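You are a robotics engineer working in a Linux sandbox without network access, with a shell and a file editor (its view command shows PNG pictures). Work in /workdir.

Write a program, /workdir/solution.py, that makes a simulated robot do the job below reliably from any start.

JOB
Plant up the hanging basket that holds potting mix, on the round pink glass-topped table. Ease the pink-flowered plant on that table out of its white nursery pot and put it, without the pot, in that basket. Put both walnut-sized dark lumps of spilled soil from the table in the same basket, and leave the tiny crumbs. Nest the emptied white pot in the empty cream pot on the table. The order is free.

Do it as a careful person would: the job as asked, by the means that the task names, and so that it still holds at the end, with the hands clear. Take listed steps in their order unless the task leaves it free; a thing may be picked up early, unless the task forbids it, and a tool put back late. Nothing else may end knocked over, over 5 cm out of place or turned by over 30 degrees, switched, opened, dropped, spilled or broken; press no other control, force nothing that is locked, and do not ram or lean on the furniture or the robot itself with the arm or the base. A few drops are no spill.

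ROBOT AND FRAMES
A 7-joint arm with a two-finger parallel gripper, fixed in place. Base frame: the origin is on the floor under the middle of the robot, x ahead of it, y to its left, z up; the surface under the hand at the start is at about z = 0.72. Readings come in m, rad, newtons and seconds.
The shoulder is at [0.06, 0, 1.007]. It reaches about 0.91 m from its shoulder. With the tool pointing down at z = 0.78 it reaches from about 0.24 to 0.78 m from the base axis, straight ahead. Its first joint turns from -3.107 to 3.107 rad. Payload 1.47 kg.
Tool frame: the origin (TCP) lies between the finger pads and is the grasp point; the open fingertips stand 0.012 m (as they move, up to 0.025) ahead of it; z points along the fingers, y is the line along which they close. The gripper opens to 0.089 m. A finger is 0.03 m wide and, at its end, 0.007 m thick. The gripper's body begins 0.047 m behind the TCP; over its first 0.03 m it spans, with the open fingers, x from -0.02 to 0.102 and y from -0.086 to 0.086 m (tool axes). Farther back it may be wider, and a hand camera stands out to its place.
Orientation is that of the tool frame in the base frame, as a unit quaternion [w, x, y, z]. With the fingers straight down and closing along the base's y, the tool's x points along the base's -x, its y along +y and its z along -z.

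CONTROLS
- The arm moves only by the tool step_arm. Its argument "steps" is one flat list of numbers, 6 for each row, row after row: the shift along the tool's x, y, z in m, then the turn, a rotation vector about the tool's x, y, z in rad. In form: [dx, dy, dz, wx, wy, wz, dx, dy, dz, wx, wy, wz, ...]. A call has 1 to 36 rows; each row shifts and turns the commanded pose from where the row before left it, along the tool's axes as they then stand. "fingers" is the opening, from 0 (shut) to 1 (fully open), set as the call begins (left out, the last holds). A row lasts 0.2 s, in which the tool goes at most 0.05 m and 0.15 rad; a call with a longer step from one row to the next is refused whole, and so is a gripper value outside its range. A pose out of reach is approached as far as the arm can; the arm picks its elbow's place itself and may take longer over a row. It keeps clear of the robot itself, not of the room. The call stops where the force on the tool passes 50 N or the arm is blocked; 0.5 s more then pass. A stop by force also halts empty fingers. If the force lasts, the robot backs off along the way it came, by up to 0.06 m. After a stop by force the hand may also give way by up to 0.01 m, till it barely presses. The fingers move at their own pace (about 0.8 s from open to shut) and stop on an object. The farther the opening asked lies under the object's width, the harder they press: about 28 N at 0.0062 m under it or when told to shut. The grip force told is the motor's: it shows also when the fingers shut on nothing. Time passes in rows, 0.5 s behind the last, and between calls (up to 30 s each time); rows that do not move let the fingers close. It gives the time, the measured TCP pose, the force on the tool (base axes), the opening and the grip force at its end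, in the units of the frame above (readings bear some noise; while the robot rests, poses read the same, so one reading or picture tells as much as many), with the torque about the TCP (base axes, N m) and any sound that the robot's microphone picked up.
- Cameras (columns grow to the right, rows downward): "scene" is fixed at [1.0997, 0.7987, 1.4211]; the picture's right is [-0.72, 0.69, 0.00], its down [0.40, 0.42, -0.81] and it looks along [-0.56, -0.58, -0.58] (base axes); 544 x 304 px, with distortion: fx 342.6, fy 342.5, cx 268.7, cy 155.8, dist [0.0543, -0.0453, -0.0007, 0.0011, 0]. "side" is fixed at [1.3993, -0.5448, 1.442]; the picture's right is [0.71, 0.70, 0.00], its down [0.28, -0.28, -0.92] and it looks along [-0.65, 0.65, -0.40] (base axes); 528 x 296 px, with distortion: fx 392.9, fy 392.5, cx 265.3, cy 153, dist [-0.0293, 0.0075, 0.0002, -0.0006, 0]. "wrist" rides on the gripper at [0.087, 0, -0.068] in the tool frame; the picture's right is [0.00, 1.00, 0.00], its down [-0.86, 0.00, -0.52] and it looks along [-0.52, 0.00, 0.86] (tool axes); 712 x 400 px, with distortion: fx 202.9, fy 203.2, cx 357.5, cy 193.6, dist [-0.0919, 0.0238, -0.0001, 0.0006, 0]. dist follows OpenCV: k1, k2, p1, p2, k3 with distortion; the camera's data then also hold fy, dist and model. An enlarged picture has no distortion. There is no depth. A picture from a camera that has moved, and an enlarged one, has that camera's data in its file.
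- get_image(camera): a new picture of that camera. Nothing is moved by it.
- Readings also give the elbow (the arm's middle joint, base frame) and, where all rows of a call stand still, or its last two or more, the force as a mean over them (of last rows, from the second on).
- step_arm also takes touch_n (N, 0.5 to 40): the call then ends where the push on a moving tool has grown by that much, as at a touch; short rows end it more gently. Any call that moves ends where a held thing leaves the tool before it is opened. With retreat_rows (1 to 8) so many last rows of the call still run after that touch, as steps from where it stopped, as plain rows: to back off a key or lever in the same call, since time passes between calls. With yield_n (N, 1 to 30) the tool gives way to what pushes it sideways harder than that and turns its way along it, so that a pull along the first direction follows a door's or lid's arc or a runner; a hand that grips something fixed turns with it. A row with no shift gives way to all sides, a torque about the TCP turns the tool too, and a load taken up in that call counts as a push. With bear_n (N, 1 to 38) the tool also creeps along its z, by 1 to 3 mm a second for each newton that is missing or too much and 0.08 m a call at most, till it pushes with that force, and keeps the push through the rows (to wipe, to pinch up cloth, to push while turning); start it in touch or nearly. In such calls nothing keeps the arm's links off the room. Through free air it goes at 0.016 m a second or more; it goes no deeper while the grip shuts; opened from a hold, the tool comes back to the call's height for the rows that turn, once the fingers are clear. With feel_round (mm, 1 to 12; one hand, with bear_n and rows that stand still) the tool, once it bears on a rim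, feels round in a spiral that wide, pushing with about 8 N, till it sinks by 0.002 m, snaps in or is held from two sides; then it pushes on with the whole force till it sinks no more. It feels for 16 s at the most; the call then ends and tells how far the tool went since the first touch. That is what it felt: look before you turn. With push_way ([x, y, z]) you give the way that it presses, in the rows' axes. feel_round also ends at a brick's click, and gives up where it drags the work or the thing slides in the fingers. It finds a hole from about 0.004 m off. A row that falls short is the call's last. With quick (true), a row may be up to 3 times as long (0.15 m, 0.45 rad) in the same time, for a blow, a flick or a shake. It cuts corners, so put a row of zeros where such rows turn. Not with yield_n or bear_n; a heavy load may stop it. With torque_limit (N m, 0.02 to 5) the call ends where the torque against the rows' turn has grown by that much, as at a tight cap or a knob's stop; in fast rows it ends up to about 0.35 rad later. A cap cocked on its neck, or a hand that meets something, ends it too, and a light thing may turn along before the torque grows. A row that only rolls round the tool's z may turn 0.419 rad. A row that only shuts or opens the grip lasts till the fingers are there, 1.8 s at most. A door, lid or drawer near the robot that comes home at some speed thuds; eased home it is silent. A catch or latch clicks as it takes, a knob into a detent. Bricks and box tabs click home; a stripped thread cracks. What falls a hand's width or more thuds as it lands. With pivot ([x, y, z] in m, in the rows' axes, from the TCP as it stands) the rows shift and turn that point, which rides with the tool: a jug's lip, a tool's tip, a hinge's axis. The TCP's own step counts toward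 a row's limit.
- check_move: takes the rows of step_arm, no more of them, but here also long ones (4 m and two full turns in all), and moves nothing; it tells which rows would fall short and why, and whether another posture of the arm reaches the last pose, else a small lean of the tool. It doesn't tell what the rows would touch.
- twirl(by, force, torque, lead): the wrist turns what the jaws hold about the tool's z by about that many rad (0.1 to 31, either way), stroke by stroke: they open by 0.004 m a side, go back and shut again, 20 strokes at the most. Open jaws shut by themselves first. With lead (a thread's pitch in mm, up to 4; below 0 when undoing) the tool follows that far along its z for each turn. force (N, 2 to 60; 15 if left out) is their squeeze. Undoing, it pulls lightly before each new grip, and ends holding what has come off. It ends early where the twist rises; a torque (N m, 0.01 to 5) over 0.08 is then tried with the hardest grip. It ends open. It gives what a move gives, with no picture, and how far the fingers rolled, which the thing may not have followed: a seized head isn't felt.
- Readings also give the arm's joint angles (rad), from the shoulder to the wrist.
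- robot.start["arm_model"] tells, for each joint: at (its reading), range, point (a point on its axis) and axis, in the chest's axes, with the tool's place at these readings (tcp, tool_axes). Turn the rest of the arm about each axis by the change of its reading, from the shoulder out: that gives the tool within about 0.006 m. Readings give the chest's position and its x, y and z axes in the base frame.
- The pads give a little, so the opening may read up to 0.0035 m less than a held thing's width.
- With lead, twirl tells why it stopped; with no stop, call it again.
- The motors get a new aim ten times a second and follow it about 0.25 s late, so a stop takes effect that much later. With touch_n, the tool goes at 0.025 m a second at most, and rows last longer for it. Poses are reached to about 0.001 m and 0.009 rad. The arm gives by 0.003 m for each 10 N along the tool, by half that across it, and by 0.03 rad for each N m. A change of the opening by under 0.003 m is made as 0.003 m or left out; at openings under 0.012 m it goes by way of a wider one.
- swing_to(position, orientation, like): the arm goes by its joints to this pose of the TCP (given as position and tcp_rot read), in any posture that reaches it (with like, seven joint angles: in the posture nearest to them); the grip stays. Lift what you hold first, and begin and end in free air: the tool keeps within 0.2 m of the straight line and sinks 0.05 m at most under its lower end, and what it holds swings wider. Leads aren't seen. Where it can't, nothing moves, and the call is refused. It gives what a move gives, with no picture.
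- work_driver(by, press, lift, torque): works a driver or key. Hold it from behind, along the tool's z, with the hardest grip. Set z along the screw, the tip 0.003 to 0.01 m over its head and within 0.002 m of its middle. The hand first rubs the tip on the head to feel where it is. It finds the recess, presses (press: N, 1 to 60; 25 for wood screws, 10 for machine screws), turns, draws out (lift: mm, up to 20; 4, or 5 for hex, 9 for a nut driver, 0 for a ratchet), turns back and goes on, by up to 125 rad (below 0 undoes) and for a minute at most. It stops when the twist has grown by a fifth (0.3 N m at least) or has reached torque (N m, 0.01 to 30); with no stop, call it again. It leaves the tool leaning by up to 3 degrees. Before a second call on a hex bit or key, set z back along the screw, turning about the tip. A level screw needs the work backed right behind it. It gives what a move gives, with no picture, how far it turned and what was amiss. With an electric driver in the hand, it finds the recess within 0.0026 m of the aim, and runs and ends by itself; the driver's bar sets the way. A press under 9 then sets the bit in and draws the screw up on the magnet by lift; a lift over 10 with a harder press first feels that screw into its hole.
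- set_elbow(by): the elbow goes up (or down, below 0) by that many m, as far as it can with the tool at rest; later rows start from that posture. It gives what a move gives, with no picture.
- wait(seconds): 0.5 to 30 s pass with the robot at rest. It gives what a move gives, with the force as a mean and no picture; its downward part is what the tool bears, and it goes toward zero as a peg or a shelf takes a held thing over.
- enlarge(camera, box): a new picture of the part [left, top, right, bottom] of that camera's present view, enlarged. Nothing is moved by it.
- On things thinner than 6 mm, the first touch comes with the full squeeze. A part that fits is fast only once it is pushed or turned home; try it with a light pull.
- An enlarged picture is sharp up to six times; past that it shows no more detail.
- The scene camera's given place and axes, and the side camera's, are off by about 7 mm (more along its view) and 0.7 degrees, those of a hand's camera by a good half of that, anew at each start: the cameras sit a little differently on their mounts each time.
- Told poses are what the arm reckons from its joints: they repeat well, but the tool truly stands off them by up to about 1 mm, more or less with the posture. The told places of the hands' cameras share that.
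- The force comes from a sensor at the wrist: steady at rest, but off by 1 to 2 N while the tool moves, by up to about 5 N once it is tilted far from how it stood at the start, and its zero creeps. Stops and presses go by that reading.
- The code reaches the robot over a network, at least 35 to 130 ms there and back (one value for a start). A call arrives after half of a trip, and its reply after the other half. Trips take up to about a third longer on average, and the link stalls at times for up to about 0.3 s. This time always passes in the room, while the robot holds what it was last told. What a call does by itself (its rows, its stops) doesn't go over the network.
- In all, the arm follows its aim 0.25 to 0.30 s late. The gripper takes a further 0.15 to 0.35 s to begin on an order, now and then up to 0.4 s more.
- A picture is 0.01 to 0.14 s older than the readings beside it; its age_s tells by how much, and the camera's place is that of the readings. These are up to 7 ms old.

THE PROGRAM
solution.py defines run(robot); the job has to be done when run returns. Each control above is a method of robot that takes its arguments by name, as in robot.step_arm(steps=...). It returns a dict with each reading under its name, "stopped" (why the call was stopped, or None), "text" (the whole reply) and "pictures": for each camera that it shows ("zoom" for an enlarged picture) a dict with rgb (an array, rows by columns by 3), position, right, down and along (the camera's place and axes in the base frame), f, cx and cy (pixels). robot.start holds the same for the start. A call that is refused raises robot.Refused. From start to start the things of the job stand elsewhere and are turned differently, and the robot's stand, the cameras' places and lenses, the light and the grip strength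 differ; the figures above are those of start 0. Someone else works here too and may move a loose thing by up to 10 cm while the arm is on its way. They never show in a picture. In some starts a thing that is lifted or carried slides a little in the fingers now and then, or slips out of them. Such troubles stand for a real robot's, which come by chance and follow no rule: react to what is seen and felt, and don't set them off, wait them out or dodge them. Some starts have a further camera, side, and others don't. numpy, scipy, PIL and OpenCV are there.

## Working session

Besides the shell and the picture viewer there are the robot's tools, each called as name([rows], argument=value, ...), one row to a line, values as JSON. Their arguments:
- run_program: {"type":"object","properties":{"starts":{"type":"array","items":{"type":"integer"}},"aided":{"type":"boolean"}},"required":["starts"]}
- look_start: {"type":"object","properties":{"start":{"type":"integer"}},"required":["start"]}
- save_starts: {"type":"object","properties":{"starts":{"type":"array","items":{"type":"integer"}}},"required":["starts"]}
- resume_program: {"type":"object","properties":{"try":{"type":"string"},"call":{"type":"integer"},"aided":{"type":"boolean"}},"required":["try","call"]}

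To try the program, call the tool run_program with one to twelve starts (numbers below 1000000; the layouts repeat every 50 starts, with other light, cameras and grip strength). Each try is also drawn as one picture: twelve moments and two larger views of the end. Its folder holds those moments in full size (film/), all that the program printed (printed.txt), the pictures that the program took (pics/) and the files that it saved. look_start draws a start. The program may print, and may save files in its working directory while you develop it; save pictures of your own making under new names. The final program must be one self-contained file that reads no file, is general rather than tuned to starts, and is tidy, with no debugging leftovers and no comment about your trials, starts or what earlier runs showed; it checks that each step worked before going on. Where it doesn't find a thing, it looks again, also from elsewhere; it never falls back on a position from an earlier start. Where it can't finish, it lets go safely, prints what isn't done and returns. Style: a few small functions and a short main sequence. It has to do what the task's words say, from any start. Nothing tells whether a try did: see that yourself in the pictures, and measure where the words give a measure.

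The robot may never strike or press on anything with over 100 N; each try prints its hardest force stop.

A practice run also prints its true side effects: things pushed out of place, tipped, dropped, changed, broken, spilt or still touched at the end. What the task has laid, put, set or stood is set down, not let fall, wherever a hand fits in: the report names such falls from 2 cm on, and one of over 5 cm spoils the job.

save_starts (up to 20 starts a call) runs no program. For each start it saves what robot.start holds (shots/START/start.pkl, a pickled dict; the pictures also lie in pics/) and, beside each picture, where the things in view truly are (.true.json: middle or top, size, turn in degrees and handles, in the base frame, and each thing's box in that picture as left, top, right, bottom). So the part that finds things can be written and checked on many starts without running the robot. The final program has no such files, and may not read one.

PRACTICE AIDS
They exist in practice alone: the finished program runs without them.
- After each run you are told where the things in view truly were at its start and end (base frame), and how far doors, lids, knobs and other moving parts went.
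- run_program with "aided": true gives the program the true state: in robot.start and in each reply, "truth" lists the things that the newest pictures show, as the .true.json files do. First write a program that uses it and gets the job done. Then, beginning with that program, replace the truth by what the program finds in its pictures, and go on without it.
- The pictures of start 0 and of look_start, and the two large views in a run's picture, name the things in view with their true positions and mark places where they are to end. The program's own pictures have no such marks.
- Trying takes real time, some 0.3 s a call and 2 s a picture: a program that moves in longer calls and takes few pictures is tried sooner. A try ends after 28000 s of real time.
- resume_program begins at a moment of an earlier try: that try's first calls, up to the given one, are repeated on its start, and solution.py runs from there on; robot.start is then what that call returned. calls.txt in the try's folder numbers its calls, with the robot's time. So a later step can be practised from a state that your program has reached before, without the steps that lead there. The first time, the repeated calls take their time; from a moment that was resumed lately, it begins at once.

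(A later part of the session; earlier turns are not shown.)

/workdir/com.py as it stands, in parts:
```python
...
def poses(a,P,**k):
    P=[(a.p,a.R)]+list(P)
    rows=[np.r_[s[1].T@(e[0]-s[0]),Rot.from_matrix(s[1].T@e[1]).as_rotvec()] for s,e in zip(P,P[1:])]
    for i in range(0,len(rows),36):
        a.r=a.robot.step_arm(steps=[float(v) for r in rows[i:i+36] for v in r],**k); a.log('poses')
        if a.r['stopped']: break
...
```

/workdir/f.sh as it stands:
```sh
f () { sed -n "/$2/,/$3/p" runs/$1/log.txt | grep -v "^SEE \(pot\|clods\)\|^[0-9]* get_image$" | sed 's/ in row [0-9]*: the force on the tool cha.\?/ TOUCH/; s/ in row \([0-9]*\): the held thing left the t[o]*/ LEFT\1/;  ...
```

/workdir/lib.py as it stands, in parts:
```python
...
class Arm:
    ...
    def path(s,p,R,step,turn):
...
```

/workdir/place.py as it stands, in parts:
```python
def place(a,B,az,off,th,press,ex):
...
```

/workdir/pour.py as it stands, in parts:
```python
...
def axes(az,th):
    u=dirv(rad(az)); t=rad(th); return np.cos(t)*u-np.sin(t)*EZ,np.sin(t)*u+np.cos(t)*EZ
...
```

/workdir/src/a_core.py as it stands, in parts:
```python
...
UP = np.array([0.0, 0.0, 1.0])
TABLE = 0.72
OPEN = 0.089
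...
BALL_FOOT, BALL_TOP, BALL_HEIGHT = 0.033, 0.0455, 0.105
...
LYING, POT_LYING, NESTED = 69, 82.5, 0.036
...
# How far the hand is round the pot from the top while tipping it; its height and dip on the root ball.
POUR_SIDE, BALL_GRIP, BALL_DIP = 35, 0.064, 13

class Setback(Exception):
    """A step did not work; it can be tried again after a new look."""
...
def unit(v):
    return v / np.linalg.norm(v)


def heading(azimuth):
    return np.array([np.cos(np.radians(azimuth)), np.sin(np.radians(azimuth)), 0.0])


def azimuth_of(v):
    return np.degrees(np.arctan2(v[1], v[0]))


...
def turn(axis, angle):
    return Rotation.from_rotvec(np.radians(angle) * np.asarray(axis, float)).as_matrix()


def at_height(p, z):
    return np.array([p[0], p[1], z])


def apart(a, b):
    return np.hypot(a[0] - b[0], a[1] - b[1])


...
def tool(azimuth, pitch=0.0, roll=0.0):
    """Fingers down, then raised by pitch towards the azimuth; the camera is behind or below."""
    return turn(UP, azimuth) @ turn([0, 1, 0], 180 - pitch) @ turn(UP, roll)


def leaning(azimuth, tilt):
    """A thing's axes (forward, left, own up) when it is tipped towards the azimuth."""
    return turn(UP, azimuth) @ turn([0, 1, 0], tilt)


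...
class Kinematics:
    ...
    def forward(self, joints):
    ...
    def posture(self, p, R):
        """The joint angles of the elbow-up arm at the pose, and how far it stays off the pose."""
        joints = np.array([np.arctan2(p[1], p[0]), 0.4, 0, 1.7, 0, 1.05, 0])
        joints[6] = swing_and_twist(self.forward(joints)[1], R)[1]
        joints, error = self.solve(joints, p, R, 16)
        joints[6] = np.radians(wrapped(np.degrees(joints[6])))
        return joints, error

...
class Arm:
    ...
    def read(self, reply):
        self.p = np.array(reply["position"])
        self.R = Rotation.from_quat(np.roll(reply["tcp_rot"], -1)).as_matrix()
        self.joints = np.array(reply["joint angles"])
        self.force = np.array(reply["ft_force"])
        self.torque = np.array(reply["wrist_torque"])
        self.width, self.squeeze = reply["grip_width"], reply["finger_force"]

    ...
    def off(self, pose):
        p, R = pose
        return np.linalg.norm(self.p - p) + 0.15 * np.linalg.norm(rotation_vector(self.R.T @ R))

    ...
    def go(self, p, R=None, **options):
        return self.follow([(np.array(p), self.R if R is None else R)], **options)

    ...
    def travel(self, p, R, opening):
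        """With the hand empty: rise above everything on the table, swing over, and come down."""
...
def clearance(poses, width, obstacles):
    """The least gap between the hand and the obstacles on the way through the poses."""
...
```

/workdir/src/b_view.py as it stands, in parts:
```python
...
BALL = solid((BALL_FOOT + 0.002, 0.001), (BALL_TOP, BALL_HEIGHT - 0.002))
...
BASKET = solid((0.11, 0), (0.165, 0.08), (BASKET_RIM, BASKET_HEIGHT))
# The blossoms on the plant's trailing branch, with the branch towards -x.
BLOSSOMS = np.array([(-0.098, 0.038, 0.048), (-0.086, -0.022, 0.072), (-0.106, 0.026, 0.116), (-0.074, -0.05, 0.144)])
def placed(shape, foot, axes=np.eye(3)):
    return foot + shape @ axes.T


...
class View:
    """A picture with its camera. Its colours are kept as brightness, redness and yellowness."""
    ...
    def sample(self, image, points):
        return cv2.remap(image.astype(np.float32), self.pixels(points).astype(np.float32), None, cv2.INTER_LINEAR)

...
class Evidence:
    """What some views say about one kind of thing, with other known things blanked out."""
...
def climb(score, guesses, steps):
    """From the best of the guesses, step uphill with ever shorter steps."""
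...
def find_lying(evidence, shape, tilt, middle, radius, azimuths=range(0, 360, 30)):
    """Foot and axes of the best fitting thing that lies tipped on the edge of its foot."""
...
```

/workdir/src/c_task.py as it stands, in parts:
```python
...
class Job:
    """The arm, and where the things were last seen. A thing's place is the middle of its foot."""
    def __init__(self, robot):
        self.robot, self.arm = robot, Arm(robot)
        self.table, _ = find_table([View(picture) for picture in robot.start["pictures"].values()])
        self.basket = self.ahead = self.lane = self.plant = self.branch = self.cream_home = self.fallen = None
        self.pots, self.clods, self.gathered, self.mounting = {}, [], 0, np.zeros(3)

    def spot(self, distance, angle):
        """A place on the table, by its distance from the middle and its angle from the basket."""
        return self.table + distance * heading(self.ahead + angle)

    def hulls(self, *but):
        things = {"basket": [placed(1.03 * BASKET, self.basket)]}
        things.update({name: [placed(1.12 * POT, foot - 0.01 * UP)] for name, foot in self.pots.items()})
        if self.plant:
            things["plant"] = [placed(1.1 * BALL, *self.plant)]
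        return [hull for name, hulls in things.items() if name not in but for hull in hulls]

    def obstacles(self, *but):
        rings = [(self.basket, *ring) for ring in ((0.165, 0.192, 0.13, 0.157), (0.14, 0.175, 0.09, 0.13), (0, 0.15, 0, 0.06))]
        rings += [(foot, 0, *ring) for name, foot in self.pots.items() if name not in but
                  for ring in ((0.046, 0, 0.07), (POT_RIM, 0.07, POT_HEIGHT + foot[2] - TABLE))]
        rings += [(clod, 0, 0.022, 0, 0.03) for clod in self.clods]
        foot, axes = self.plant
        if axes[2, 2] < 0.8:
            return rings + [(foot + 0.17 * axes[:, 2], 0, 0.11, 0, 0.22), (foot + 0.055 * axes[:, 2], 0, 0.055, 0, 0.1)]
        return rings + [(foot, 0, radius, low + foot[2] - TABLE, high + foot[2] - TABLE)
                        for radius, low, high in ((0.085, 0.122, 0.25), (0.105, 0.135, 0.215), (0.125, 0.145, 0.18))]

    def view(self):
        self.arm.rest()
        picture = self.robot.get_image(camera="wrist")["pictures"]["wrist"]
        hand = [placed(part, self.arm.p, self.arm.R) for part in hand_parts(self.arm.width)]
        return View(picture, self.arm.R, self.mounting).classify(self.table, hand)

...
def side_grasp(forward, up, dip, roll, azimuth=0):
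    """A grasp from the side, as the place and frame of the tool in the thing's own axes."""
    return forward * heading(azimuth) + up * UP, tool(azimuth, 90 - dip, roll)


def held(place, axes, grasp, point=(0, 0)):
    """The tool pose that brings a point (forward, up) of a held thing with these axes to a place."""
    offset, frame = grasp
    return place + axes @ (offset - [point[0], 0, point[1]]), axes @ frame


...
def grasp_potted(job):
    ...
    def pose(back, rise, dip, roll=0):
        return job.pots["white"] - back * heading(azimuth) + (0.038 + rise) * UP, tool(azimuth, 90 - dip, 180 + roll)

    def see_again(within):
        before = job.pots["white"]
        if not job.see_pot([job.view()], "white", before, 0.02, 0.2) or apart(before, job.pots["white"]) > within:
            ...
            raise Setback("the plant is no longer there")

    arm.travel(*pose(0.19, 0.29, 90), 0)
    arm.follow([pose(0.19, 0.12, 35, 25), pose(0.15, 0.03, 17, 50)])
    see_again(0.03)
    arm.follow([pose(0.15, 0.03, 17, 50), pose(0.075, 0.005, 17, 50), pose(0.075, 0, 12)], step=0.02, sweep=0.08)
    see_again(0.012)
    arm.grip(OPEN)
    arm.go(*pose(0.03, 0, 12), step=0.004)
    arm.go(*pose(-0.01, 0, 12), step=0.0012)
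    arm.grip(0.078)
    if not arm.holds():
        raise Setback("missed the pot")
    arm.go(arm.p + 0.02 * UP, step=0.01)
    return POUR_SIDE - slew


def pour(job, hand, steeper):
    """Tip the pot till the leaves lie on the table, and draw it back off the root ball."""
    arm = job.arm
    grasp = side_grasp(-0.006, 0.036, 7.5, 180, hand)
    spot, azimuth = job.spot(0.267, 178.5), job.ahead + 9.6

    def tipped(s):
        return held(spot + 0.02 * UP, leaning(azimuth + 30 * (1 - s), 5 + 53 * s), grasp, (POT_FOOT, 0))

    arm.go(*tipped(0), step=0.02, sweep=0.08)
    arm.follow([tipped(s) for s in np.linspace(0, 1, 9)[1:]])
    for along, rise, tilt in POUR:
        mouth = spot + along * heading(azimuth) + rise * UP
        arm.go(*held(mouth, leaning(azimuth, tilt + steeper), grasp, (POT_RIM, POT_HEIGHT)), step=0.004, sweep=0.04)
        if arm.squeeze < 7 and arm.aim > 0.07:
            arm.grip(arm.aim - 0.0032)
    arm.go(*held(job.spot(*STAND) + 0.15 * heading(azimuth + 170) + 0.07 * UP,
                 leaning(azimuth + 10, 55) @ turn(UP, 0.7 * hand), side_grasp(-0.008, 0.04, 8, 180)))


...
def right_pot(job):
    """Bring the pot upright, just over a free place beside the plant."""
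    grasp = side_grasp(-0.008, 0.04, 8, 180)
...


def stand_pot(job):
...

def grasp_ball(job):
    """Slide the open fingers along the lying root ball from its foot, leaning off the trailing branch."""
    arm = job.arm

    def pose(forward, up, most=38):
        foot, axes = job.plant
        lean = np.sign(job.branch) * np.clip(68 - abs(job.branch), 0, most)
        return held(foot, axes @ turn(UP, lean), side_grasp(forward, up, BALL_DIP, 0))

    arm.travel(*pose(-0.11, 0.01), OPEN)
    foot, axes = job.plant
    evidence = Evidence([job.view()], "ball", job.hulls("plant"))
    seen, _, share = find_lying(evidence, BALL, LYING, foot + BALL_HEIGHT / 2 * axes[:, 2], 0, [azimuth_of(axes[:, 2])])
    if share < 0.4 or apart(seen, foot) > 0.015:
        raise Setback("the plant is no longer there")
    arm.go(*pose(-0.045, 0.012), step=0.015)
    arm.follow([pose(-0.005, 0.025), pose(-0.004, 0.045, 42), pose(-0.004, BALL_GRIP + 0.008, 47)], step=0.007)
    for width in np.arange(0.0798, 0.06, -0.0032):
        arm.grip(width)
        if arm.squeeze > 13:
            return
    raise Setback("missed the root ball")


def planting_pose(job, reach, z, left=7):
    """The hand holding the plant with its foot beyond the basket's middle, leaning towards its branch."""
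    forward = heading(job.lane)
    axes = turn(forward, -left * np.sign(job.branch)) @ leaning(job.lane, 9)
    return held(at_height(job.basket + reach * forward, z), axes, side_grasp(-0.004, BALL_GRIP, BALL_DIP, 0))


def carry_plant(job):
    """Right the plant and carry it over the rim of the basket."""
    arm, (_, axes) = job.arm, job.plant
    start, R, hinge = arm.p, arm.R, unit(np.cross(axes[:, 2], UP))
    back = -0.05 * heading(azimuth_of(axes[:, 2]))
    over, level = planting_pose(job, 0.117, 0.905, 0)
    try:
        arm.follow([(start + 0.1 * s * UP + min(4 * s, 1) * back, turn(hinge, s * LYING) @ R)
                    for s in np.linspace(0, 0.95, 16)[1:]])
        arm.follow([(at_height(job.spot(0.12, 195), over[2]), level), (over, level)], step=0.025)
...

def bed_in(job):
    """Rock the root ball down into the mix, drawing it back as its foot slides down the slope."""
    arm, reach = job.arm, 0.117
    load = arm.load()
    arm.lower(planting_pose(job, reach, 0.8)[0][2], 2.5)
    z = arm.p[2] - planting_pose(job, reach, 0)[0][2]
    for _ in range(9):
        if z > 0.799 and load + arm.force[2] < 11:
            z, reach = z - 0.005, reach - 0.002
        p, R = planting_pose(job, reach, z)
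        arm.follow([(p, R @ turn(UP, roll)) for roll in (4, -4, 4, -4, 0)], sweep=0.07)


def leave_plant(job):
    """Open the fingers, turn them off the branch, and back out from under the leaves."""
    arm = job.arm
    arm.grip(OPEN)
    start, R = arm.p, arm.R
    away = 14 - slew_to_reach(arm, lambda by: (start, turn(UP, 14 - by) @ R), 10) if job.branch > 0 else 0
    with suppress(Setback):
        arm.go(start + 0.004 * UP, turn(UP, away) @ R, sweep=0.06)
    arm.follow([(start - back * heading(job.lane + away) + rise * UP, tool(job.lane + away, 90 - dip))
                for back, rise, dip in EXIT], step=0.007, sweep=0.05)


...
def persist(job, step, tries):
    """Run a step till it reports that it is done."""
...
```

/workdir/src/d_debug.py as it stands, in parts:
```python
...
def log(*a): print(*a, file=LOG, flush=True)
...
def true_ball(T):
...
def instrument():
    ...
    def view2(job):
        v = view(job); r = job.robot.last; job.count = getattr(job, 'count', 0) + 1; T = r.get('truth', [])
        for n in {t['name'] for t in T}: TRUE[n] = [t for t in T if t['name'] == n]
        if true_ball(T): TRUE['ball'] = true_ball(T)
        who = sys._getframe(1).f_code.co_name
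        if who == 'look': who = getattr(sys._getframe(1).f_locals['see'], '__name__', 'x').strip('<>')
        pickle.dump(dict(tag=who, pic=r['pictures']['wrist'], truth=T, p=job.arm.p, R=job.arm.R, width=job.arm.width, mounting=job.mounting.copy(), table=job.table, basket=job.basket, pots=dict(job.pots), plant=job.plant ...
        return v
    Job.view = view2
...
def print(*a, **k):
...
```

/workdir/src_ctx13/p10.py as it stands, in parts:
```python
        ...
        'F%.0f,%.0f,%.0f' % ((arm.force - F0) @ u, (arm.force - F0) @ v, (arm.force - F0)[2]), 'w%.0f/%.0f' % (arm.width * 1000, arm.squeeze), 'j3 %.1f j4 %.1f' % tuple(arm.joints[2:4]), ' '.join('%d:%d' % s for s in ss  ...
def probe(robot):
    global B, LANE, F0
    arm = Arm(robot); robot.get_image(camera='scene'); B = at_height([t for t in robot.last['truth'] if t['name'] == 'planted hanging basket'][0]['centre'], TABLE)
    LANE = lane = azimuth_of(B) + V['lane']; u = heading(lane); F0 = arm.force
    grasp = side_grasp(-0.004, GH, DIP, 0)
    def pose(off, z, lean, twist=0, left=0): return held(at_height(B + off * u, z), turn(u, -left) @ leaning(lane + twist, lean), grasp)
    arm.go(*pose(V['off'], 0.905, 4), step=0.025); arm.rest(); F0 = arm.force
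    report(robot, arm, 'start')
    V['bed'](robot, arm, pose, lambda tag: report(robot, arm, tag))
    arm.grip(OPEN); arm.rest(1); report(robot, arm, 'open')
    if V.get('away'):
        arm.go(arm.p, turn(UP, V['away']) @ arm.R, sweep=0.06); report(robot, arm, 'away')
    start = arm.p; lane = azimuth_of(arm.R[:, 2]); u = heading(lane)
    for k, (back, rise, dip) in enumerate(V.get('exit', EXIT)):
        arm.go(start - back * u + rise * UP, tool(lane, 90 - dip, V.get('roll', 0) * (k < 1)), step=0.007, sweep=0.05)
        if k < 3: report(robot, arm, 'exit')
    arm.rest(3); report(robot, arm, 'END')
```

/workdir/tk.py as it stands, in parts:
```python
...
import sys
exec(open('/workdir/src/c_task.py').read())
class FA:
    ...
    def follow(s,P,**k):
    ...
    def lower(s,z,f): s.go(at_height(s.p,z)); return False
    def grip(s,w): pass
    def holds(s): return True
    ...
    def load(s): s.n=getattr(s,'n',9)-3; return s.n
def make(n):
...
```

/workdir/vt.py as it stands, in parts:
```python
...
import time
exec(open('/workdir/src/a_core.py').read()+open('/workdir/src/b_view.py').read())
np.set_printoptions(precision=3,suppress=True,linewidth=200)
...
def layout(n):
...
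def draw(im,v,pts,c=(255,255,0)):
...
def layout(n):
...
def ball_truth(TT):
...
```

resume_program(try="114_start53", call=185, aided=true)

```text
start 53: the program ran to its end; ended at 303 s after 1 calls; force stops 0; side effects: pink main is still touched; pink main shoots2 is still touched; picture: runs/116_start53/film.png
truly, at the start (base frame, m): pink calibrachoa plant middle [0.342, 0.228, 0.776], turned -45.0 degrees; planted hanging basket middle [0.608, 0.45, 0.798], turned -35.0 degrees; soil clod middle [0.515, 0.15, 0.736], turned 126.0 degrees; soil clod middle [0.469, 0.071, 0.732], turned 162.0 degrees; pink calibrachoa nursery pot middle [0.342, 0.229, 0.781], turned -165.0 degrees; spare nursery pot middle [0.636, 0.128, 0.781], turned -45.0 degrees; plant label middle [0.346, 0.444, 0.89], turned 51.0 degrees; plant food jar lid middle [0.324, 0.464, 0.88], turned -39.0 degrees; pink calibrachoa shoots middle [0.341, 0.292, 0.901], turned to 0.2 degrees (shut 0.0, open -50.0); pink calibrachoa shoots middle [0.272, 0.237, 0.874], turned to 0.2 degrees (shut 0.0, open -50.0); pink calibrachoa shoots middle [0.403, 0.225, 0.904], turned to 0.1 degrees (shut 0.0, open -50.0); pink calibrachoa shoots middle [0.348, 0.167, 0.896], turned to 0.1 degrees (shut 0.0, open -50.0); plant food jar middle [0.324, 0.464, 0.803], turned -39.0 degrees
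truly, at the end (base frame, m): pink calibrachoa plant middle [0.348, 0.15, 0.848], turned -50.0 degrees; planted hanging basket middle [0.608, 0.45, 0.798], turned -35.0 degrees; soil clod middle [0.525, 0.426, 0.823], turned -164.0 degrees; soil clod middle [0.525, 0.478, 0.797], turned 160.0 degrees; pink calibrachoa nursery pot middle [0.635, 0.126, 0.818], turned 168.0 degrees; spare nursery pot middle [0.635, 0.127, 0.781], turned -45.0 degrees; pink calibrachoa shoots middle [0.276, 0.188, 0.937], turned to 0.2 degrees (shut 0.0, open -50.0); pink calibrachoa shoots middle [0.345, 0.126, 0.982], turned to -5.3 degrees (shut 0.0, open -50.0); pink calibrachoa shoots middle [0.405, 0.171, 0.976], turned to 0.6 degrees (shut 0.0, open -50.0); pink calibrachoa shoots middle [0.35, 0.242, 0.954], turned to 1.0 degrees (shut 0.0, open -50.0); soil crumb middle [0.27, 0.239, 0.725], turned -45.0 degrees; soil crumb middle [0.309, 0.288, 0.725], turned -46.0 degrees; soil crumb middle [0.251, 0.279, 0.724], turned -45.0 degrees; soil crumb middle [0.255, 0.312, 0.724], turned -45.0 degrees; soil crumb middle [0.265, 0.343, 0.725], turned -45.0 degrees; soil crumb middle [0.268, 0.375, 0.724], turned -45.0 degrees
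truly, parts that move: pink calibrachoa shoots turns from 0 (shut) to -50 (open) degrees: 0.2 at the start, 0.2 to 0.2 on the way, 0.2 at the end; pink calibrachoa shoots turns from 0 (shut) to -50 (open) degrees: 0.2 at the start, 0.2 to 0.2 on the way, 0.2 at the end; pink calibrachoa shoots turns from 0 (shut) to -50 (open) degrees: 0.1 at the start, 0.1 to 0.1 on the way, 0.1 at the end; pink calibrachoa shoots turns from 0 (shut) to -50 (open) degrees: 0.1 at the start, 0.1 to 0.1 on the way, 0.1 at the end; pink calibrachoa shoots turns from 0 (shut) to -50 (open) degrees: -9 at the start, -9 to -9 on the way, -9 at the end; pink calibrachoa shoots turns from 0 (shut) to -50 (open) degrees: 0.2 at the start, 0.2 to 0.2 on the way, 0.2 at the end; pink calibrachoa shoots turns from 0 (shut) to -50 (open) degrees: 0.1 at the start, 0.1 to 0.1 on the way, 0.1 at the end; pink calibrachoa shoots turns from 0 (shut) to -50 (open) degrees: 0.2 at the start, 0.2 to 0.2 on the way, 0.2 at the end
```

```bash
cd /workdir; cat > th.py <<'E'
from vt import *
import glob,sys
ims=[]
for f in sys.argv[1:]:
    s=pickle.load(open(f,'rb')); v=View(s['pic'],s['R']); im=s['pic']['rgb'].copy(); foot,axes,b,_=ball_truth(s['truth'])
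    A=s['R'].T@axes[:,2]; F=s['R'].T@(foot-s['p']); print(f,'axis',A,'dip %.1f'%np.degrees(np.arctan2(-A[2],-A[0])),'foot',F)
    g=im.copy(); draw(g,v,placed(BALL,foot,axes)); draw(g,v,placed(BALL[:30],foot,axes)); ims.append(np.hstack([im,g]))
Image.fromarray(np.vstack(ims)).save('o1.png')
E
python3 th.py runs/115_start53/hand.pkl runs/116_start53/hand.pkl
```

```text
runs/115_start53/hand.pkl axis [-0.997  0.018 -0.08 ] dip 4.6 foot [ 0.078 -0.002  0.011]
runs/116_start53/hand.pkl axis [-0.998  0.057 -0.034] dip 1.9 foot [ 0.08  -0.005  0.006]
```

View /workdir/o1.png

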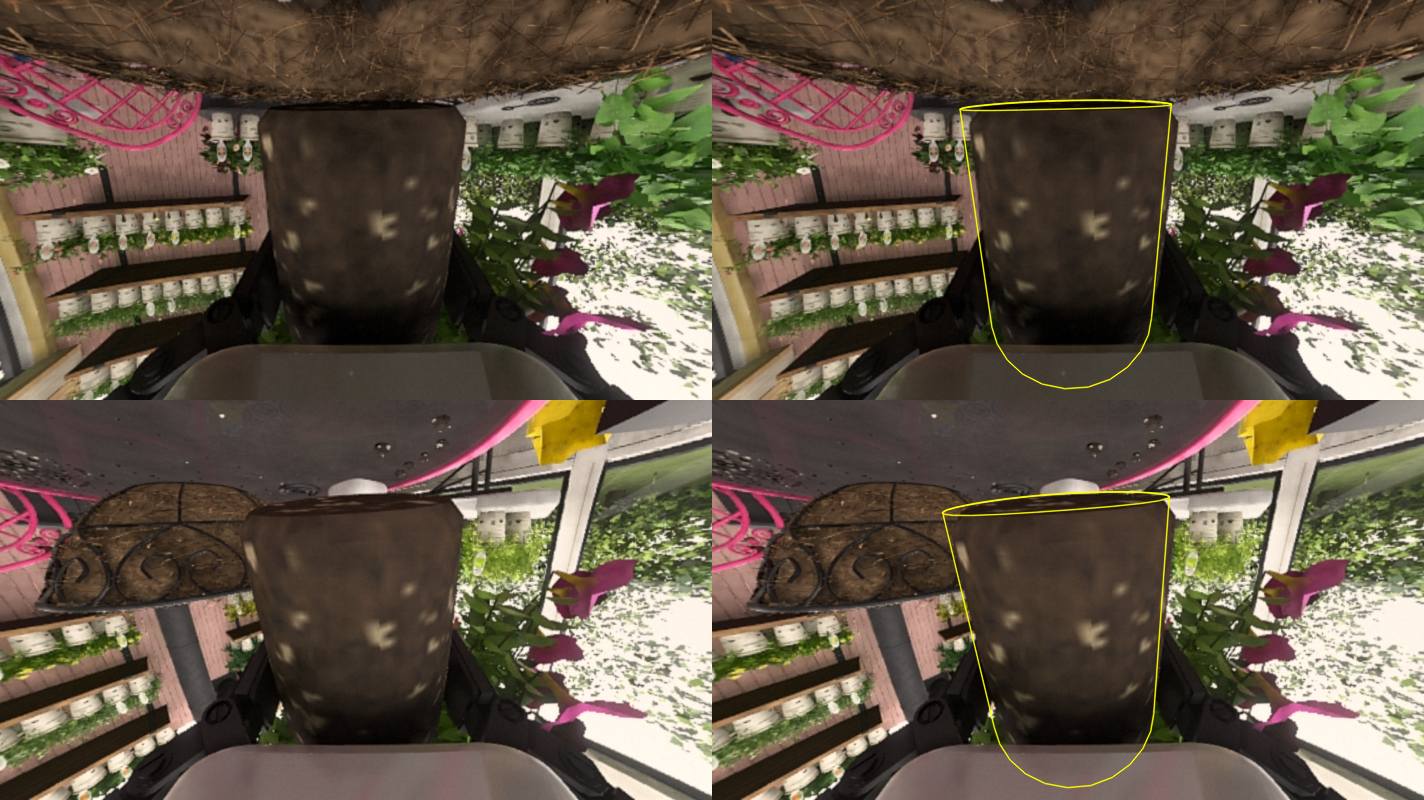

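```bash
cd /workdir; cat > tl.py <<'E'
import glob,re,sys
for d in sorted(sum((glob.glob('runs/%s*'%a) for a in sys.argv[1:]),[])):
    try: L=open(d+'/log.txt').read().split('\n')
    except: continue
    ph='';t=None;row={};br='';sh='';lean=''
    for l in L:
        if l.startswith('PHASE'):
            if ph in('carry_plant','bed_in','grasp_ball'): row[ph]='%s z%s sh%s'%(t,z,sh)
            ph=l[6:]
        m=re.search(r'pl\((\S+) (\S+) (\S+) t(\d+)',l)
        if m: t=m.group(4); z=m.group(3)
        m=re.search(r'sh\[(-?\d+)',l)
        if re.match(r'\d+ \(',l): sh=m.group(1) if m else '-'
        m=re.search(r'branch (\S+)',l)
        if m: br=m.group(1)
        if l.startswith('END'): print(d[5:].replace('_start','/'),br,'|',row.get('grasp_ball','').split()[-1:],'|',row.get('carry_plant'),'|',row.get('bed_in'),'|',l[4:])
E
python3 tl.py 112 113 114
```

```text
112/34 35/29 | ['sh-12'] | 10 z894 sh-12 | 10 z844 sh-25 | tilt 5 [-0.09 -0.    1.  ]
112/38 40/24 | ['sh-22'] | 17 z894 sh-15 | 21 z843 sh-31 | tilt 26 [0.27 0.35 0.9 ]
112/41 40/32 | ['sh-13'] | 12 z895 sh- | 15 z846 sh-33 | tilt 7 [0.01 0.13 0.99]
112/45 40/25 | ['sh-14'] | 13 z893 sh- | 15 z844 sh-29 | tilt 9 [-0.02  0.15  0.99]
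112/46 35/30 | ['sh-17'] | 12 z897 sh- | 11 z845 sh-19 | tilt 5 [-0.05  0.07  1.  ]
112/47 40/29 | ['sh-13'] | 10 z898 sh-11 | 9 z849 sh-23 | tilt 3 [-0.    0.06  1.  ]
112/48 45/36 | ['sh-'] | 15 z900 sh- | 17 z848 sh-35 | tilt 10 [0.01 0.17 0.98]
112/49 55/31 | ['sh-22'] | 13 z897 sh-18 | 12 z848 sh-26 | tilt 50 [-0.05 -0.77  0.64]
113/49 40/28 | ['sh-23'] | 16 z893 sh-16 | 21 z842 sh-29 | tilt 12 [0.11 0.18 0.98]
113/50 45/30 | ['sh-19'] | 13 z895 sh-15 | 17 z842 sh-33 | tilt 10 [0.08 0.16 0.98]
113/51 35/25 | ['sh-23'] | 18 z897 sh-13 | 24 z846 sh-28 | tilt 32 [0.4  0.35 0.85]
113/52 35/27 | ['sh-17'] | 13 z899 sh-14 | 15 z845 sh-28 | tilt 5 [-0.04  0.08  1.  ]
113/53 35/22 | ['sh-25'] | 22 z896 sh-16 | 29 z849 sh-28 | tilt 33 [0.33 0.44 0.84]
113/54 35/29 | ['sh-16'] | 12 z896 sh- | 9 z850 sh-24 | tilt 3 [-0.06 -0.02  1.  ]
113/55 35/30 | ['sh-11'] | 13 z893 sh- | 15 z842 sh-32 | tilt 10 [-0.02  0.18  0.98]
113/56 35/31 | ['sh-13'] | 16 z893 sh- | 16 z845 sh-32 | tilt 7 [-0.01  0.13  0.99]
114/51 45/38 | ['sh-13'] | 14 z898 sh- | 20 z848 sh-38 | tilt 25 [0.29 0.31 0.91]
114/53 35/31 | ['sh-13'] | 25 z891 sh- | 27 z840 sh-38 | tilt 36 [0.34 0.49 0.8 ]
114/57 40/27 | ['sh-11'] | 16 z901 sh- | 19 z853 sh-29 | tilt 5 [0.04 0.07 1.  ]
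114/58 45/36 | ['sh-'] | None | None | tilt 68 [-0.92  0.11  0.37]
114/59 20/7 | ['sh-22'] | 13 z907 sh- | 13 z855 sh- | tilt 9 [ 0.15 -0.03  0.99]
114/60 40/24 | ['sh-13'] | 14 z892 sh- | 18 z845 sh-33 | tilt 13 [0.1  0.21 0.97]
```

```bash
cd /workdir; cat > tw.py <<'E'
from tk import *
def rimdist(P,B): return np.hypot(np.linalg.norm(P[:,:2]-B[:2],axis=1)-0.18,P[:,2]-0.87).min()
seen=set()
for n in range(50):
    k=tuple(np.round(layout(n)['T'][:2],2))
    if k in seen: continue
    seen.add(k); job=make(n); K=job.arm.kinematics; out=[]
    for pitch in (22,19,16):
      for away in (0,14):
        fw=heading(job.lane); p=at_height(job.basket+0.103*fw,0.86); R=turn(UP,away)@turn(fw,-7)@tool(job.lane,90-pitch)
        q,e=K.posture(p,R); _,_,pts,ax=K.forward(q)
        fore=pts[4]-np.outer(np.linspace(0,0.2,9),ax[4]); hand=p-np.outer(np.linspace(0.1,0.25,9),R[:,2])
        out.append('%d/%d: %.0f %.0f'%(pitch,away,1000*rimdist(fore,job.basket),1000*rimdist(hand,job.basket)))
    print(np.array(k),' | '.join(out))
E
python3 tw.py
```

```text
[0.58 0.24] 22/0: 142 97 | 22/14: 128 96 | 19/0: 137 85 | 19/14: 121 83 | 16/0: 129 72 | 16/14: 113 70
[0.54 0.34] 22/0: 124 97 | 22/14: 114 96 | 19/0: 122 85 | 19/14: 108 83 | 16/0: 118 72 | 16/14: 101 70
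[0.51 0.31] 22/0: 149 97 | 22/14: 134 96 | 19/0: 142 85 | 19/14: 126 83 | 16/0: 133 72 | 16/14: 118 70
[0.54 0.27] 22/0: 147 97 | 22/14: 132 96 | 19/0: 140 85 | 19/14: 125 83 | 16/0: 132 72 | 16/14: 116 70
[0.58 0.31] 22/0: 118 97 | 22/14: 109 96 | 19/0: 117 85 | 19/14: 104 83 | 16/0: 114 72 | 16/14: 97 70
[0.61 0.27] 22/0: 109 97 | 22/14: 102 96 | 19/0: 109 85 | 19/14: 97 83 | 16/0: 107 72 | 16/14: 90 70
[0.34 0.53] 22/0: 137 97 | 22/14: 123 96 | 19/0: 134 85 | 19/14: 117 83 | 16/0: 127 72 | 16/14: 109 70
```

```bash
cd /workdir; cat src/p10.py | head -20; python3 - <<'E'
c=open('src/c_task.py').read()

# ---- pot re-seat
c=c.replace('''    arm.go(*pose(0.03, 0, 12), step=0.004)
    arm.go(*pose(-0.01, 0, 12), step=0.0012)
    arm.grip(0.078)
    if not arm.holds():
        raise Setback("missed the pot")
    arm.go(arm.p + 0.02 * UP, step=0.01)
    return POUR_SIDE - slew
''','''    arm.go(*pose(0.03, 0, 12), step=0.004)
    lift_pot(arm, *pose(-0.01, 0, 12))
    return POUR_SIDE - slew


def lift_pot(arm, place, R):
    """Creep forward till the pot sits deep between the fingers, take it, and lift it off the table."""
    arm.go(place, R, step=0.0012)
    arm.grip(0.078)
    if not arm.holds():
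        raise Setback("missed the pot")
    arm.go(arm.p + 0.02 * UP, step=0.01)


def carry_pot(arm, place, R):
    """A pot that slid in the fingers meets the table early; it is pressed upright and taken anew."""
    forward = unit(at_height(R[:, 2], 0))
    for _ in range(3):
        arm.go(place, R, step=0.02, sweep=0.08)
        if not arm.lower(place[2] - 0.011, 3):
            return
        arm.go(arm.p - 0.036 * forward - 0.012 * UP, step=0.0015, bear_n=10, push_way=(-R[2]).tolist())
        arm.grip(OPEN)
        arm.go(at_height(arm.p, TABLE + 0.038), tool(azimuth_of(forward), 78, 180), step=0.003)
        lift_pot(arm, arm.p + 0.012 * forward, arm.R)
''')
c=c.replace('''    arm.go(*tipped(0), step=0.02, sweep=0.08)
    arm.follow([tipped(s) for s in np.linspace(0, 1, 9)[1:]])''','''    carry_pot(arm, *tipped(0))
    arm.follow([tipped(s) for s in np.linspace(0, 1, 9)])''')
open('src/c_task.py','w').write(c)
import pickle,glob,numpy as np
s=pickle.load(open(glob.glob('runs/114_start58/snap*see_again.pkl')[0],'rb')); print(s['table'],s['basket'],s['pots'],s['mounting'])
open('src/p12.py','w').write('''
def probe(robot):
    job = Job.__new__(Job); job.robot = robot; job.arm = Arm(robot); job.arm.aim = 0.078
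    job.table, job.basket, job.mounting = np.array(%s), np.array(%s), np.array(%s)
    job.ahead = azimuth_of(job.basket - job.table); job.lane = azimuth_of(job.basket) + 28
    job.pots = dict(white=np.array(%s), cream=np.array(%s)); job.clods = []; job.cream_home = job.fallen = None
    job.plant = (job.spot(0.237, 177) + 0.03 * UP, leaning(job.ahead, LYING))
    pour(job, POUR_SIDE, 0); right_pot(job); log(job.arm.load()); stand_pot(job)
    persist(job, nest, 2); persist(job, plant_up, 3)
'''%tuple(np.round(v,4).tolist() for v in (s['table'],s['basket'],s['mounting'],s['pots']['white'],s['pots']['cream'])))
E
grep -n "def hulls" -B3 -A22 src/c_task.py | head -5
```

```text
def report(robot, arm, tag):
    T = robot.last['truth']
    for cam in ('side', 'scene', 'wrist', None):
        pl = [t for t in T if t['name'] == 'pink calibrachoa plant']; sh = [t for t in T if t['name'] == 'pink calibrachoa shoots']
        if pl and len(sh) > 3 or cam is None: break
        try: robot.get_image(camera=cam); T = robot.last['truth']
        except robot.Refused: pass
    if not pl or len(sh) < 3: return
    c = np.array(pl[0]['centre']); ax = [np.array(t['axis']) for t in sh]
    A = unit(max((np.cross(x, y) for x in ax for y in ax), key=np.linalg.norm)); A *= np.sign(A @ (np.array(sh[0]['pivot']) - c))
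    u = heading(LANE); v = np.cross(UP, u); f = c - 0.0525 * A
    ss = sorted((int(azimuth_of(np.array(t['pivot']) - c - A * (A @ (np.array(t['pivot']) - c))) - LANE) % 360, int(t['now'])) for t in sh)
    log('SEQ', tag, 'foot %.0f,%.0f,%.0f' % ((f - B) @ u * 1000, (f - B) @ v * 1000, f[2] * 1000), 'LEAN %.0f,%.0f' % (np.degrees(np.arcsin(A @ u)), np.degrees(np.arcsin(A @ v))),
        'tcp %.0f,%.0f h%.0f d%.0f' % ((arm.p - B) @ u * 1000, arm.p[2] * 1000, (arm.p - f) @ A * 1000, -np.degrees(np.arcsin(arm.R[2, 2]))),
        'F%.0f,%.0f,%.0f' % ((arm.force - F0) @ u, (arm.force - F0) @ v, (arm.force - F0)[2]), 'w%.0f/%.0f' % (arm.width * 1000, arm.squeeze), 'j3 %.1f j4 %.1f' % tuple(arm.joints[2:4]), ' '.join('%d:%d' % s for s in ss if tag == 'start' or abs(s[1]) > 2))
def probe(robot):
    global B, LANE, F0
    arm = Arm(robot); robot.get_image(camera='scene'); B = at_height([t for t in robot.last['truth'] if t['name'] == 'planted hanging basket'][0]['centre'], TABLE)
    LANE = lane = azimuth_of(B) + V['lane']; u = heading(lane); F0 = arm.force
    grasp = side_grasp(-0.004, GH, DIP, 0)
[0.544 0.276 0.72 ] [0.6455 0.4135 0.72  ] {'white': array([0.3805, 0.1945, 0.72  ]), 'cream': array([0.672 , 0.0905, 0.72  ])} [0.00708898 0.00612242 0.        ]
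15-        """A place on the table, by its distance from the middle and its angle from the basket."""
16-        return self.table + distance * heading(self.ahead + angle)
17-
18:    def hulls(self, *but):
19-        things = {"basket": [placed(1.03 * BASKET, self.basket)]}
```

```bash
cd /workdir; python3 - <<'E'
c=open('src/c_task.py').read()
a=open('src/a_core.py').read()
a=a.replace("POUR_SIDE, BALL_GRIP, BALL_DIP = 35, 0.064, 13","POUR_SIDE, BALL_GRIP, BALL_DIP = 35, 0.072, 16")
open('src/a_core.py','w').write(a)
b=open('src/b_view.py').read()
b=b.replace('''# The blossoms on''','''BALL_SIDE = np.array([[np.interp(height, (0, BALL_HEIGHT), (BALL_FOOT, BALL_TOP)) * heading(angle) + height * UP
                       for angle in range(134, 227, 2)] for height in np.arange(0.006, 0.056, 0.001)])
# The blossoms on''')
open('src/b_view.py','w').write(b)

c=c.replace('''        foot, axes = self.plant
        if axes[2, 2] < 0.8:
''','''        if "plant" in but:
            return rings
        foot, axes = self.plant
        if axes[2, 2] < 0.8:
''')
c=c.replace("self.pots, self.clods, self.gathered, self.mounting = {}, [], 0, np.zeros(3)","self.pots, self.clods, self.gathered, self.mounting, self.dip = {}, [], 0, np.zeros(3), BALL_DIP")
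i,j=c.index('def grasp_ball'),c.index('def bed_in')
c=c[:i]+'''def grasp_ball(job):
    """Slide the open fingers along the lying root ball from its foot, leaning off the trailing branch."""
    arm, (foot, axes) = job.arm, job.plant
    hover, *poses = [held(foot, axes @ turn(UP, np.sign(job.branch) * np.clip(68 - abs(job.branch), 0, lean)),
                          side_grasp(forward, up, dip, 0))
                     for forward, up, dip, lean in ((-0.11, 0.01, 13, 38), (-0.045, 0.012, 13, 38), (-0.005, 0.025, 13, 38),
                                                    (-0.004, 0.045, 14, 42), (-0.004, BALL_GRIP, BALL_DIP, 47))]
    if clearance([hover] + poses, OPEN, job.obstacles("plant")) < -0.01:
        raise Setback("there is no room for the hand")
    arm.travel(*hover, OPEN)
    evidence = Evidence([job.view()], "ball", job.hulls("plant"))
    seen, _, share = find_lying(evidence, BALL, LYING, foot + BALL_HEIGHT / 2 * axes[:, 2], 0, [azimuth_of(axes[:, 2])])
    if share < 0.4 or apart(seen, foot) > 0.015:
        raise Setback("the plant is no longer there")
    if arm.follow(poses, step=0.005, touch_n=6) and arm.off(poses[-1]) > 0.018:
        raise Setback("something is in the hand's way")
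    for width in np.arange(0.0798, 0.06, -0.0032):
        arm.grip(width)
        if arm.squeeze > 13:
            return
    raise Setback("missed the root ball")


def measure_dip(taken, now, place, R):
    """The fingers' dip to the root ball, from how its specks have moved since it was taken at the pose."""
    def specks(view, up, dip, twist):
        offset, frame = side_grasp(-0.004, up, dip, 0)
        skin = taken.sample(view.colours[0], place + (BALL_SIDE @ turn(UP, twist) - offset) @ frame @ R.T)
        return unit((skin - cv2.GaussianBlur(skin, (0, 0), 4)).ravel())

    pattern = specks(taken, BALL_GRIP, BALL_DIP, 0)
    guesses = product(np.arange(0.062, 0.095, 0.003), range(-6, 22, 3), range(-12, 13, 4))
    hold = climb(lambda hold: specks(now, *hold) @ pattern, guesses, (0.001, 1, 2))
    log('SEE hold', hold, '%.2f' % (specks(now, *hold) @ pattern))
    return hold[1] if specks(now, *hold) @ pattern > 0.4 else BALL_DIP - 5


def planting_pose(job, reach, z, left=7):
    """The hand holding the plant beyond the basket's middle, leaning it outward and towards its branch."""
    forward = heading(job.lane)
    axes = turn(forward, -left * np.sign(job.branch)) @ leaning(job.lane, max(9, 19 - job.dip))
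    place, R = held(job.basket + reach * forward, axes, side_grasp(-0.004, BALL_GRIP, job.dip, 0))
    return at_height(place, z), R


def carry_plant(job):
    """Right the plant and carry it over the rim of the basket."""
    arm, (_, axes), taken = job.arm, job.plant, job.view()
    start, R, hinge = arm.p, arm.R, unit(np.cross(axes[:, 2], UP))
    back = -0.05 * heading(azimuth_of(axes[:, 2]))
    job.dip = BALL_DIP - 3
    over, level = planting_pose(job, 0.117, 0.97, 0)
    try:
        arm.follow([(start + 0.1 * s * UP + min(4 * s, 1) * back, turn(hinge, s * LYING) @ R)
                    for s in np.linspace(0, 0.95, 16)[1:]])
        arm.follow([(at_height(job.spot(0.12, 195), over[2]), level), (over, level)], step=0.025)
        job.dip = measure_dip(taken, job.view(), start, R)
        arm.go(*planting_pose(job, 0.117, 0.915), step=0.012, sweep=0.06)
    finally:
        job.plant = (at_height(arm.p, TABLE), axes)


'''+c[j:]
i,j=c.index('def bed_in'),c.index('def leave_plant')
c=c[:i]+'''def bed_in(job):
    """Rock the root ball down into the mix, drawing it back as its foot slides down the slope."""
    arm, reach = job.arm, 0.117
    load = arm.load()
    arm.lower(0.864, 2.5)
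    z = arm.p[2]
    for _ in range(9):
        if z > 0.863 and load + arm.force[2] < 11:
            z, reach = z - 0.005, reach - 0.002
        p, R = planting_pose(job, reach, z)
        arm.follow([(p, R @ turn(UP, roll)) for roll in (4, -4, 4, -4, 0)], sweep=0.07)


'''+c[j:]
open('src/c_task.py','w').write(c)
d=open('src/d_debug.py').read()
d=d.replace("        who = sys._getframe(1).f_code.co_name\n        if who == 'look'","""        who = sys._getframe(1).f_code.co_name
        if who == 'carry_plant' and true_ball(T):
            c, A, b = true_ball(T); A_ = job.arm.R.T @ A; log('SEE truehold h%.0f dip %.1f side %.1f' % (1000 * ((job.arm.p - c) @ A + 0.0525), np.degrees(np.arctan2(-A_[2], -A_[0])), np.degrees(A_[1])))
        if who == 'look'""")
open('src/d_debug.py','w').write(d)
E
./b.sh a_core.py b_view.py c_task.py d_debug.py p12.py; python3 - <<'E'
import sys; sys.path.insert(0,'/workdir')
from vt import *
exec(open('/workdir/src/c_task.py').read()); log=print
s1,s2=[pickle.load(open('/workdir/runs/%s_start53/hand.pkl'%k,'rb')) for k in (116,115)]
BALL_GRIP,BALL_DIP=0.080,1.9
t=time.time(); measure_dip(View(s1['pic']),View(s2['pic']),s1['p'],s1['R']); print(time.time()-t)
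E
```

```text
SEE hold [0.078 6.125 1.25 ] 0.58
0.4420454502105713
```

resume_program(try="114_start58", call=127, aided=true)

```text
start 58: the program ran to its end; ended at 414 s after 96 calls; force stops 0; side effects: none; picture: runs/117_start58/film.png
truly, at the start (base frame, m): pink calibrachoa plant middle [0.378, 0.193, 0.776], turned -45.0 degrees; planted hanging basket middle [0.643, 0.415, 0.798], turned -35.0 degrees; soil clod middle [0.54, 0.146, 0.736], turned 83.0 degrees; soil clod middle [0.536, 0.014, 0.732], turned 144.0 degrees; pink calibrachoa nursery pot middle [0.378, 0.193, 0.781], turned -165.0 degrees; spare nursery pot middle [0.672, 0.092, 0.781], turned -45.0 degrees; pink calibrachoa shoots middle [0.383, 0.132, 0.896], turned to 0.1 degrees (shut 0.0, open -50.0); pink calibrachoa shoots middle [0.438, 0.189, 0.904], turned to 0.1 degrees (shut 0.0, open -50.0); pink calibrachoa shoots middle [0.307, 0.202, 0.874], turned to 0.2 degrees (shut 0.0, open -50.0); pink calibrachoa shoots middle [0.376, 0.256, 0.901], turned to 0.2 degrees (shut 0.0, open -50.0)
truly, at the end (base frame, m): pink calibrachoa plant middle [0.691, 0.505, 0.849], turned -62.0 degrees; planted hanging basket middle [0.643, 0.415, 0.798], turned -35.0 degrees; soil clod middle [0.567, 0.395, 0.818], turned 158.0 degrees; soil clod middle [0.562, 0.448, 0.795], turned -38.0 degrees; pink calibrachoa nursery pot middle [0.669, 0.089, 0.818], turned 174.0 degrees; spare nursery pot middle [0.669, 0.09, 0.781], turned -39.0 degrees; pink calibrachoa shoots middle [0.682, 0.469, 0.978], turned to -0.3 degrees (shut 0.0, open -50.0); pink calibrachoa shoots middle [0.634, 0.553, 0.945], turned to -4.4 degrees (shut 0.0, open -50.0); plant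 label middle [0.382, 0.409, 0.89], turned 51.0 degrees; plant food jar lid middle [0.36, 0.428, 0.88], turned -39.0 degrees; pink calibrachoa shoots middle [0.752, 0.507, 0.976], turned to 0.5 degrees (shut 0.0, open -50.0); pink calibrachoa shoots middle [0.713, 0.589, 0.958], turned to 0.9 degrees (shut 0.0, open -50.0); plant food jar middle [0.36, 0.428, 0.803], turned -39.0 degrees; basket hanger cord middle [0.462, 0.427, 0.723]; basket hanger hook middle [0.445, 0.509, 0.723], turned 15.0 degrees; soil crumb middle [0.346, 0.255, 0.725], turned -45.0 degrees
truly, parts that move: pink calibrachoa shoots turns from 0 (shut) to -50 (open) degrees: 0.1 at the start, -0.2 to 0.1 on the way, -0.2 at the end; pink calibrachoa shoots turns from 0 (shut) to -50 (open) degrees: 0.1 at the start, 0.1 to 0.1 on the way, 0.1 at the end; pink calibrachoa shoots turns from 0 (shut) to -50 (open) degrees: 0.2 at the start, 0.2 to 0.2 on the way, 0.2 at the end; pink calibrachoa shoots turns from 0 (shut) to -50 (open) degrees: 0.2 at the start, 0.2 to 0.2 on the way, 0.2 at the end; pink calibrachoa shoots turns from 0 (shut) to -50 (open) degrees: 0.2 at the start, 0.2 to 0.2 on the way, 0.2 at the end; pink calibrachoa shoots turns from 0 (shut) to -50 (open) degrees: -9.8 at the start, -9.8 to -9.8 on the way, -9.8 at the end; pink calibrachoa shoots turns from 0 (shut) to -50 (open) degrees: 0.1 at the start, 0.1 to 0.1 on the way, 0.1 at the end; pink calibrachoa shoots turns from 0 (shut) to -50 (open) degrees: 0.2 at the start, 0.2 to 0.2 on the way, 0.2 at the end
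```

```bash
cd /workdir; . ./f.sh; f 117_start58 "PHASE pour" "PHASE stand_pot" 40 150; f 117_start58 "SEE ball" "END" 60 150 | grep -v "1070)\|1069)\|1071)"
```

```text
PHASE pour
1 (387 26 782) F-1,0,14 w88.8/28  pl(379 35 788 t28 y-37) bk(643 415 798 t0 y-35) cl49(565 395 820 t20 y156) cl41(562 449 795 t30 y-34) pot(380 35 793
2 (386 26 781) F-2,0,-1 w88.4/27 TOUCH
3 (407 0 769) F-5,2,9 w88.4/27  pl(398 11 780 t6 y-38) pot(401 10 784 t6 y-158) sh[-16]
4 (407 0 769) F-2,0,2 w89.2/0  sh[-14]
5 (408 -3 755) F-2,0,2 w88.8/0 
6 (401 7 756) F-2,0,2 w88.8/0  pl(397 15 781 t8 y-37) pot(399 13 786 t8 y-159)
7 (400 8 756) F-2,-0,3 w85.2/28 
8 (400 7 775) F-3,1,-1 w85.6/28  pl(395 15 800 t8 y-37) pot(397 13 805 t8 y-158)
9 (385 27 780) F-3,1,-1 w85.6/28  pl(382 35 805 t9 y-37) pot(384 33 810 t9 y-158)
10 (385 27 768) F-3,0,-1 w85.6/28  pl(382 35 793 t9 y-37) pot(384 33 798 t9 y-158)
11 (387 71 796) F-2,0,-3 w86.0/28  pl(396 94 804 t61 y-53) pot(398 96 809 t61 y158)
12 (393 83 802) F-2,-0,-2 w86.0/28  pl(403 108 801 t83 y-37) pot(405 111 804 t83 y151) sh[-24]
13 (396 90 836) F-1,-0,-1 w84.0/24  pl(416 130 825 t97 y-33) pot(408 118 829 t98 y146) sh[-13]
14 (396 89 852) F-2,-0,0 w81.6/12  pl(419 136 831 t101 y-32) pot(407 114 839 t108 y142) sh[-15]
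15 (384 66 850) F-2,-1,-0 w81.2/11  pl(423 136 820 t96 y-33) pot(394 92 837 t108 y142) sh[-15]
16 (371 40 841) F-1,-1,-0 w81.2/10  pl(425 131 807 t87 y-36) pot(382 66 828 t108 y142)
17 (365 28 821) F-1,-0,-0 w81.2/11  pl(421 122 793 t79 y-38) pot(375 54 809 t106 y143)
18 (358 13 802) F-1,-0,2 w81.6/11  pl(417 124 771 t68 y-42) pot(369 40 792 t104 y145)
19 (338 -26 798) F-1,-0,2 w81.6/11  pot(348 1 787 t104 y145)
20 (330 -42 819) F-1,-0,2 w81.6/11  pot(341 -14 810 t101 y146)
21 (457 -64 819) F-1,0,0 w81.6/11  pot(464 -37 832 t59 y164)
PHASE right_pot
22 (538 24 781) F-2,0,2 w81.6/11  pot(538 32 811 t8 y171)
23 (538 24 782) F-2,1,2 w81.6/11 
-1.5
PHASE stand_pot
SEE ball ok (1 -1 0) daz -0 tilt 68 branch 30/31 0.73
PHASE grasp_ball
62 (424 24 837) F-1,0,1 w88.8/0 
63 (423 24 837) F-1,0,1 w88.8/0 
65 (430 133 781) F-3,-2,1 w88.8/0  sh[-12]
66 (429 134 782) F-5,-1,4 w84.0/17  sh[-13, -12]
SEE g79.8:84.0/17
PHASE carry_plant
67 (429 134 782) F-5,-1,4 w84.0/16  sh[-13, -12]
68 get_image sh[-13, -12]
SEE truehold h71 dip 15.6 side 0.9
69 (398 96 876) F-1,0,-3 w84.0/16  pl(398 102 858 t4 y-50) sh[-13]
70 (700 520 970) F0,0,-3 w84.0/17  pl(704 524 951 t7 y-77) sh[-12]
71 (700 520 970) F0,0,-3 w84.0/17  sh[-12]
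72 get_image sh[-12]
SEE truehold h70 dip 15.1 side 1.1
SEE hold [ 0.072 15.562 -0.25 ] 0.86
73 (695 523 915) F-0,0,-3 w84.0/16  pl(699 525 896 t12 y-78) sh[-12]
PHASE bed_in
74 (694 523 915) F-0,1,-3 w84.0/16  sh[-12]
75 (694 522 906) F1,-0,-2 w84.0/17 TOUCH pl(698 522 888 t16 y-77) cl41(563 448 795 t33 y-37) sh[-13]
76 (693 521 901) F0,0,-2 w84.0/16  pl(697 521 883 t17 y-78) sh[-17]
77 (694 520 896) F0,0,-2 w84.0/16  pl(697 519 878 t18 y-77) sh[-20]
78 (691 517 891) F0,1,-2 w84.0/16  pl(695 517 873 t18 y-77) sh[-23]
79 (691 515 886) F0,0,-1 w84.0/16  pl(695 515 868 t17 y-77) sh[-25]
80 (690 514 881) F0,0,0 w84.0/16  pl(694 513 863 t18 y-77) sh[-28]
81 (688 512 876) F0,0,1 w84.0/16  pl(692 512 858 t18 y-77) sh[-30]
82 (688 511 870) F0,1,0 w84.0/16  pl(692 510 852 t18 y-77) sh[-33]
83 (686 508 866) F-0,1,2 w84.0/16  pl(690 508 848 t18 y-77) sh[-35]
84 (686 508 862) F-0,1,4 w84.0/16  pl(690 507 845 t18 y-77) sh[-37]
PHASE leave_plant
85 (687 507 862) F1,-1,-1 w88.8/0  pl(690 505 851 t13 y-72) sh[-17]
86 (686 507 863) F0,-0,0 w88.8/0  pl(690 508 850 t14 y-62) sh[-14]
87 (648 366 1026) F-0,0,-1 w88.8/0  pl(691 505 849 t11 y-62)
88 (644 352 1112) F-1,0,-0 w88.8/0 
SEE planted ok  0.83 0.39
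END tilt 11 [0.03 0.19 0.98]
```

```bash
cd /workdir; ./b.sh a_core.py b_view.py c_task.py d_debug.py
```

```text
(no output)
```

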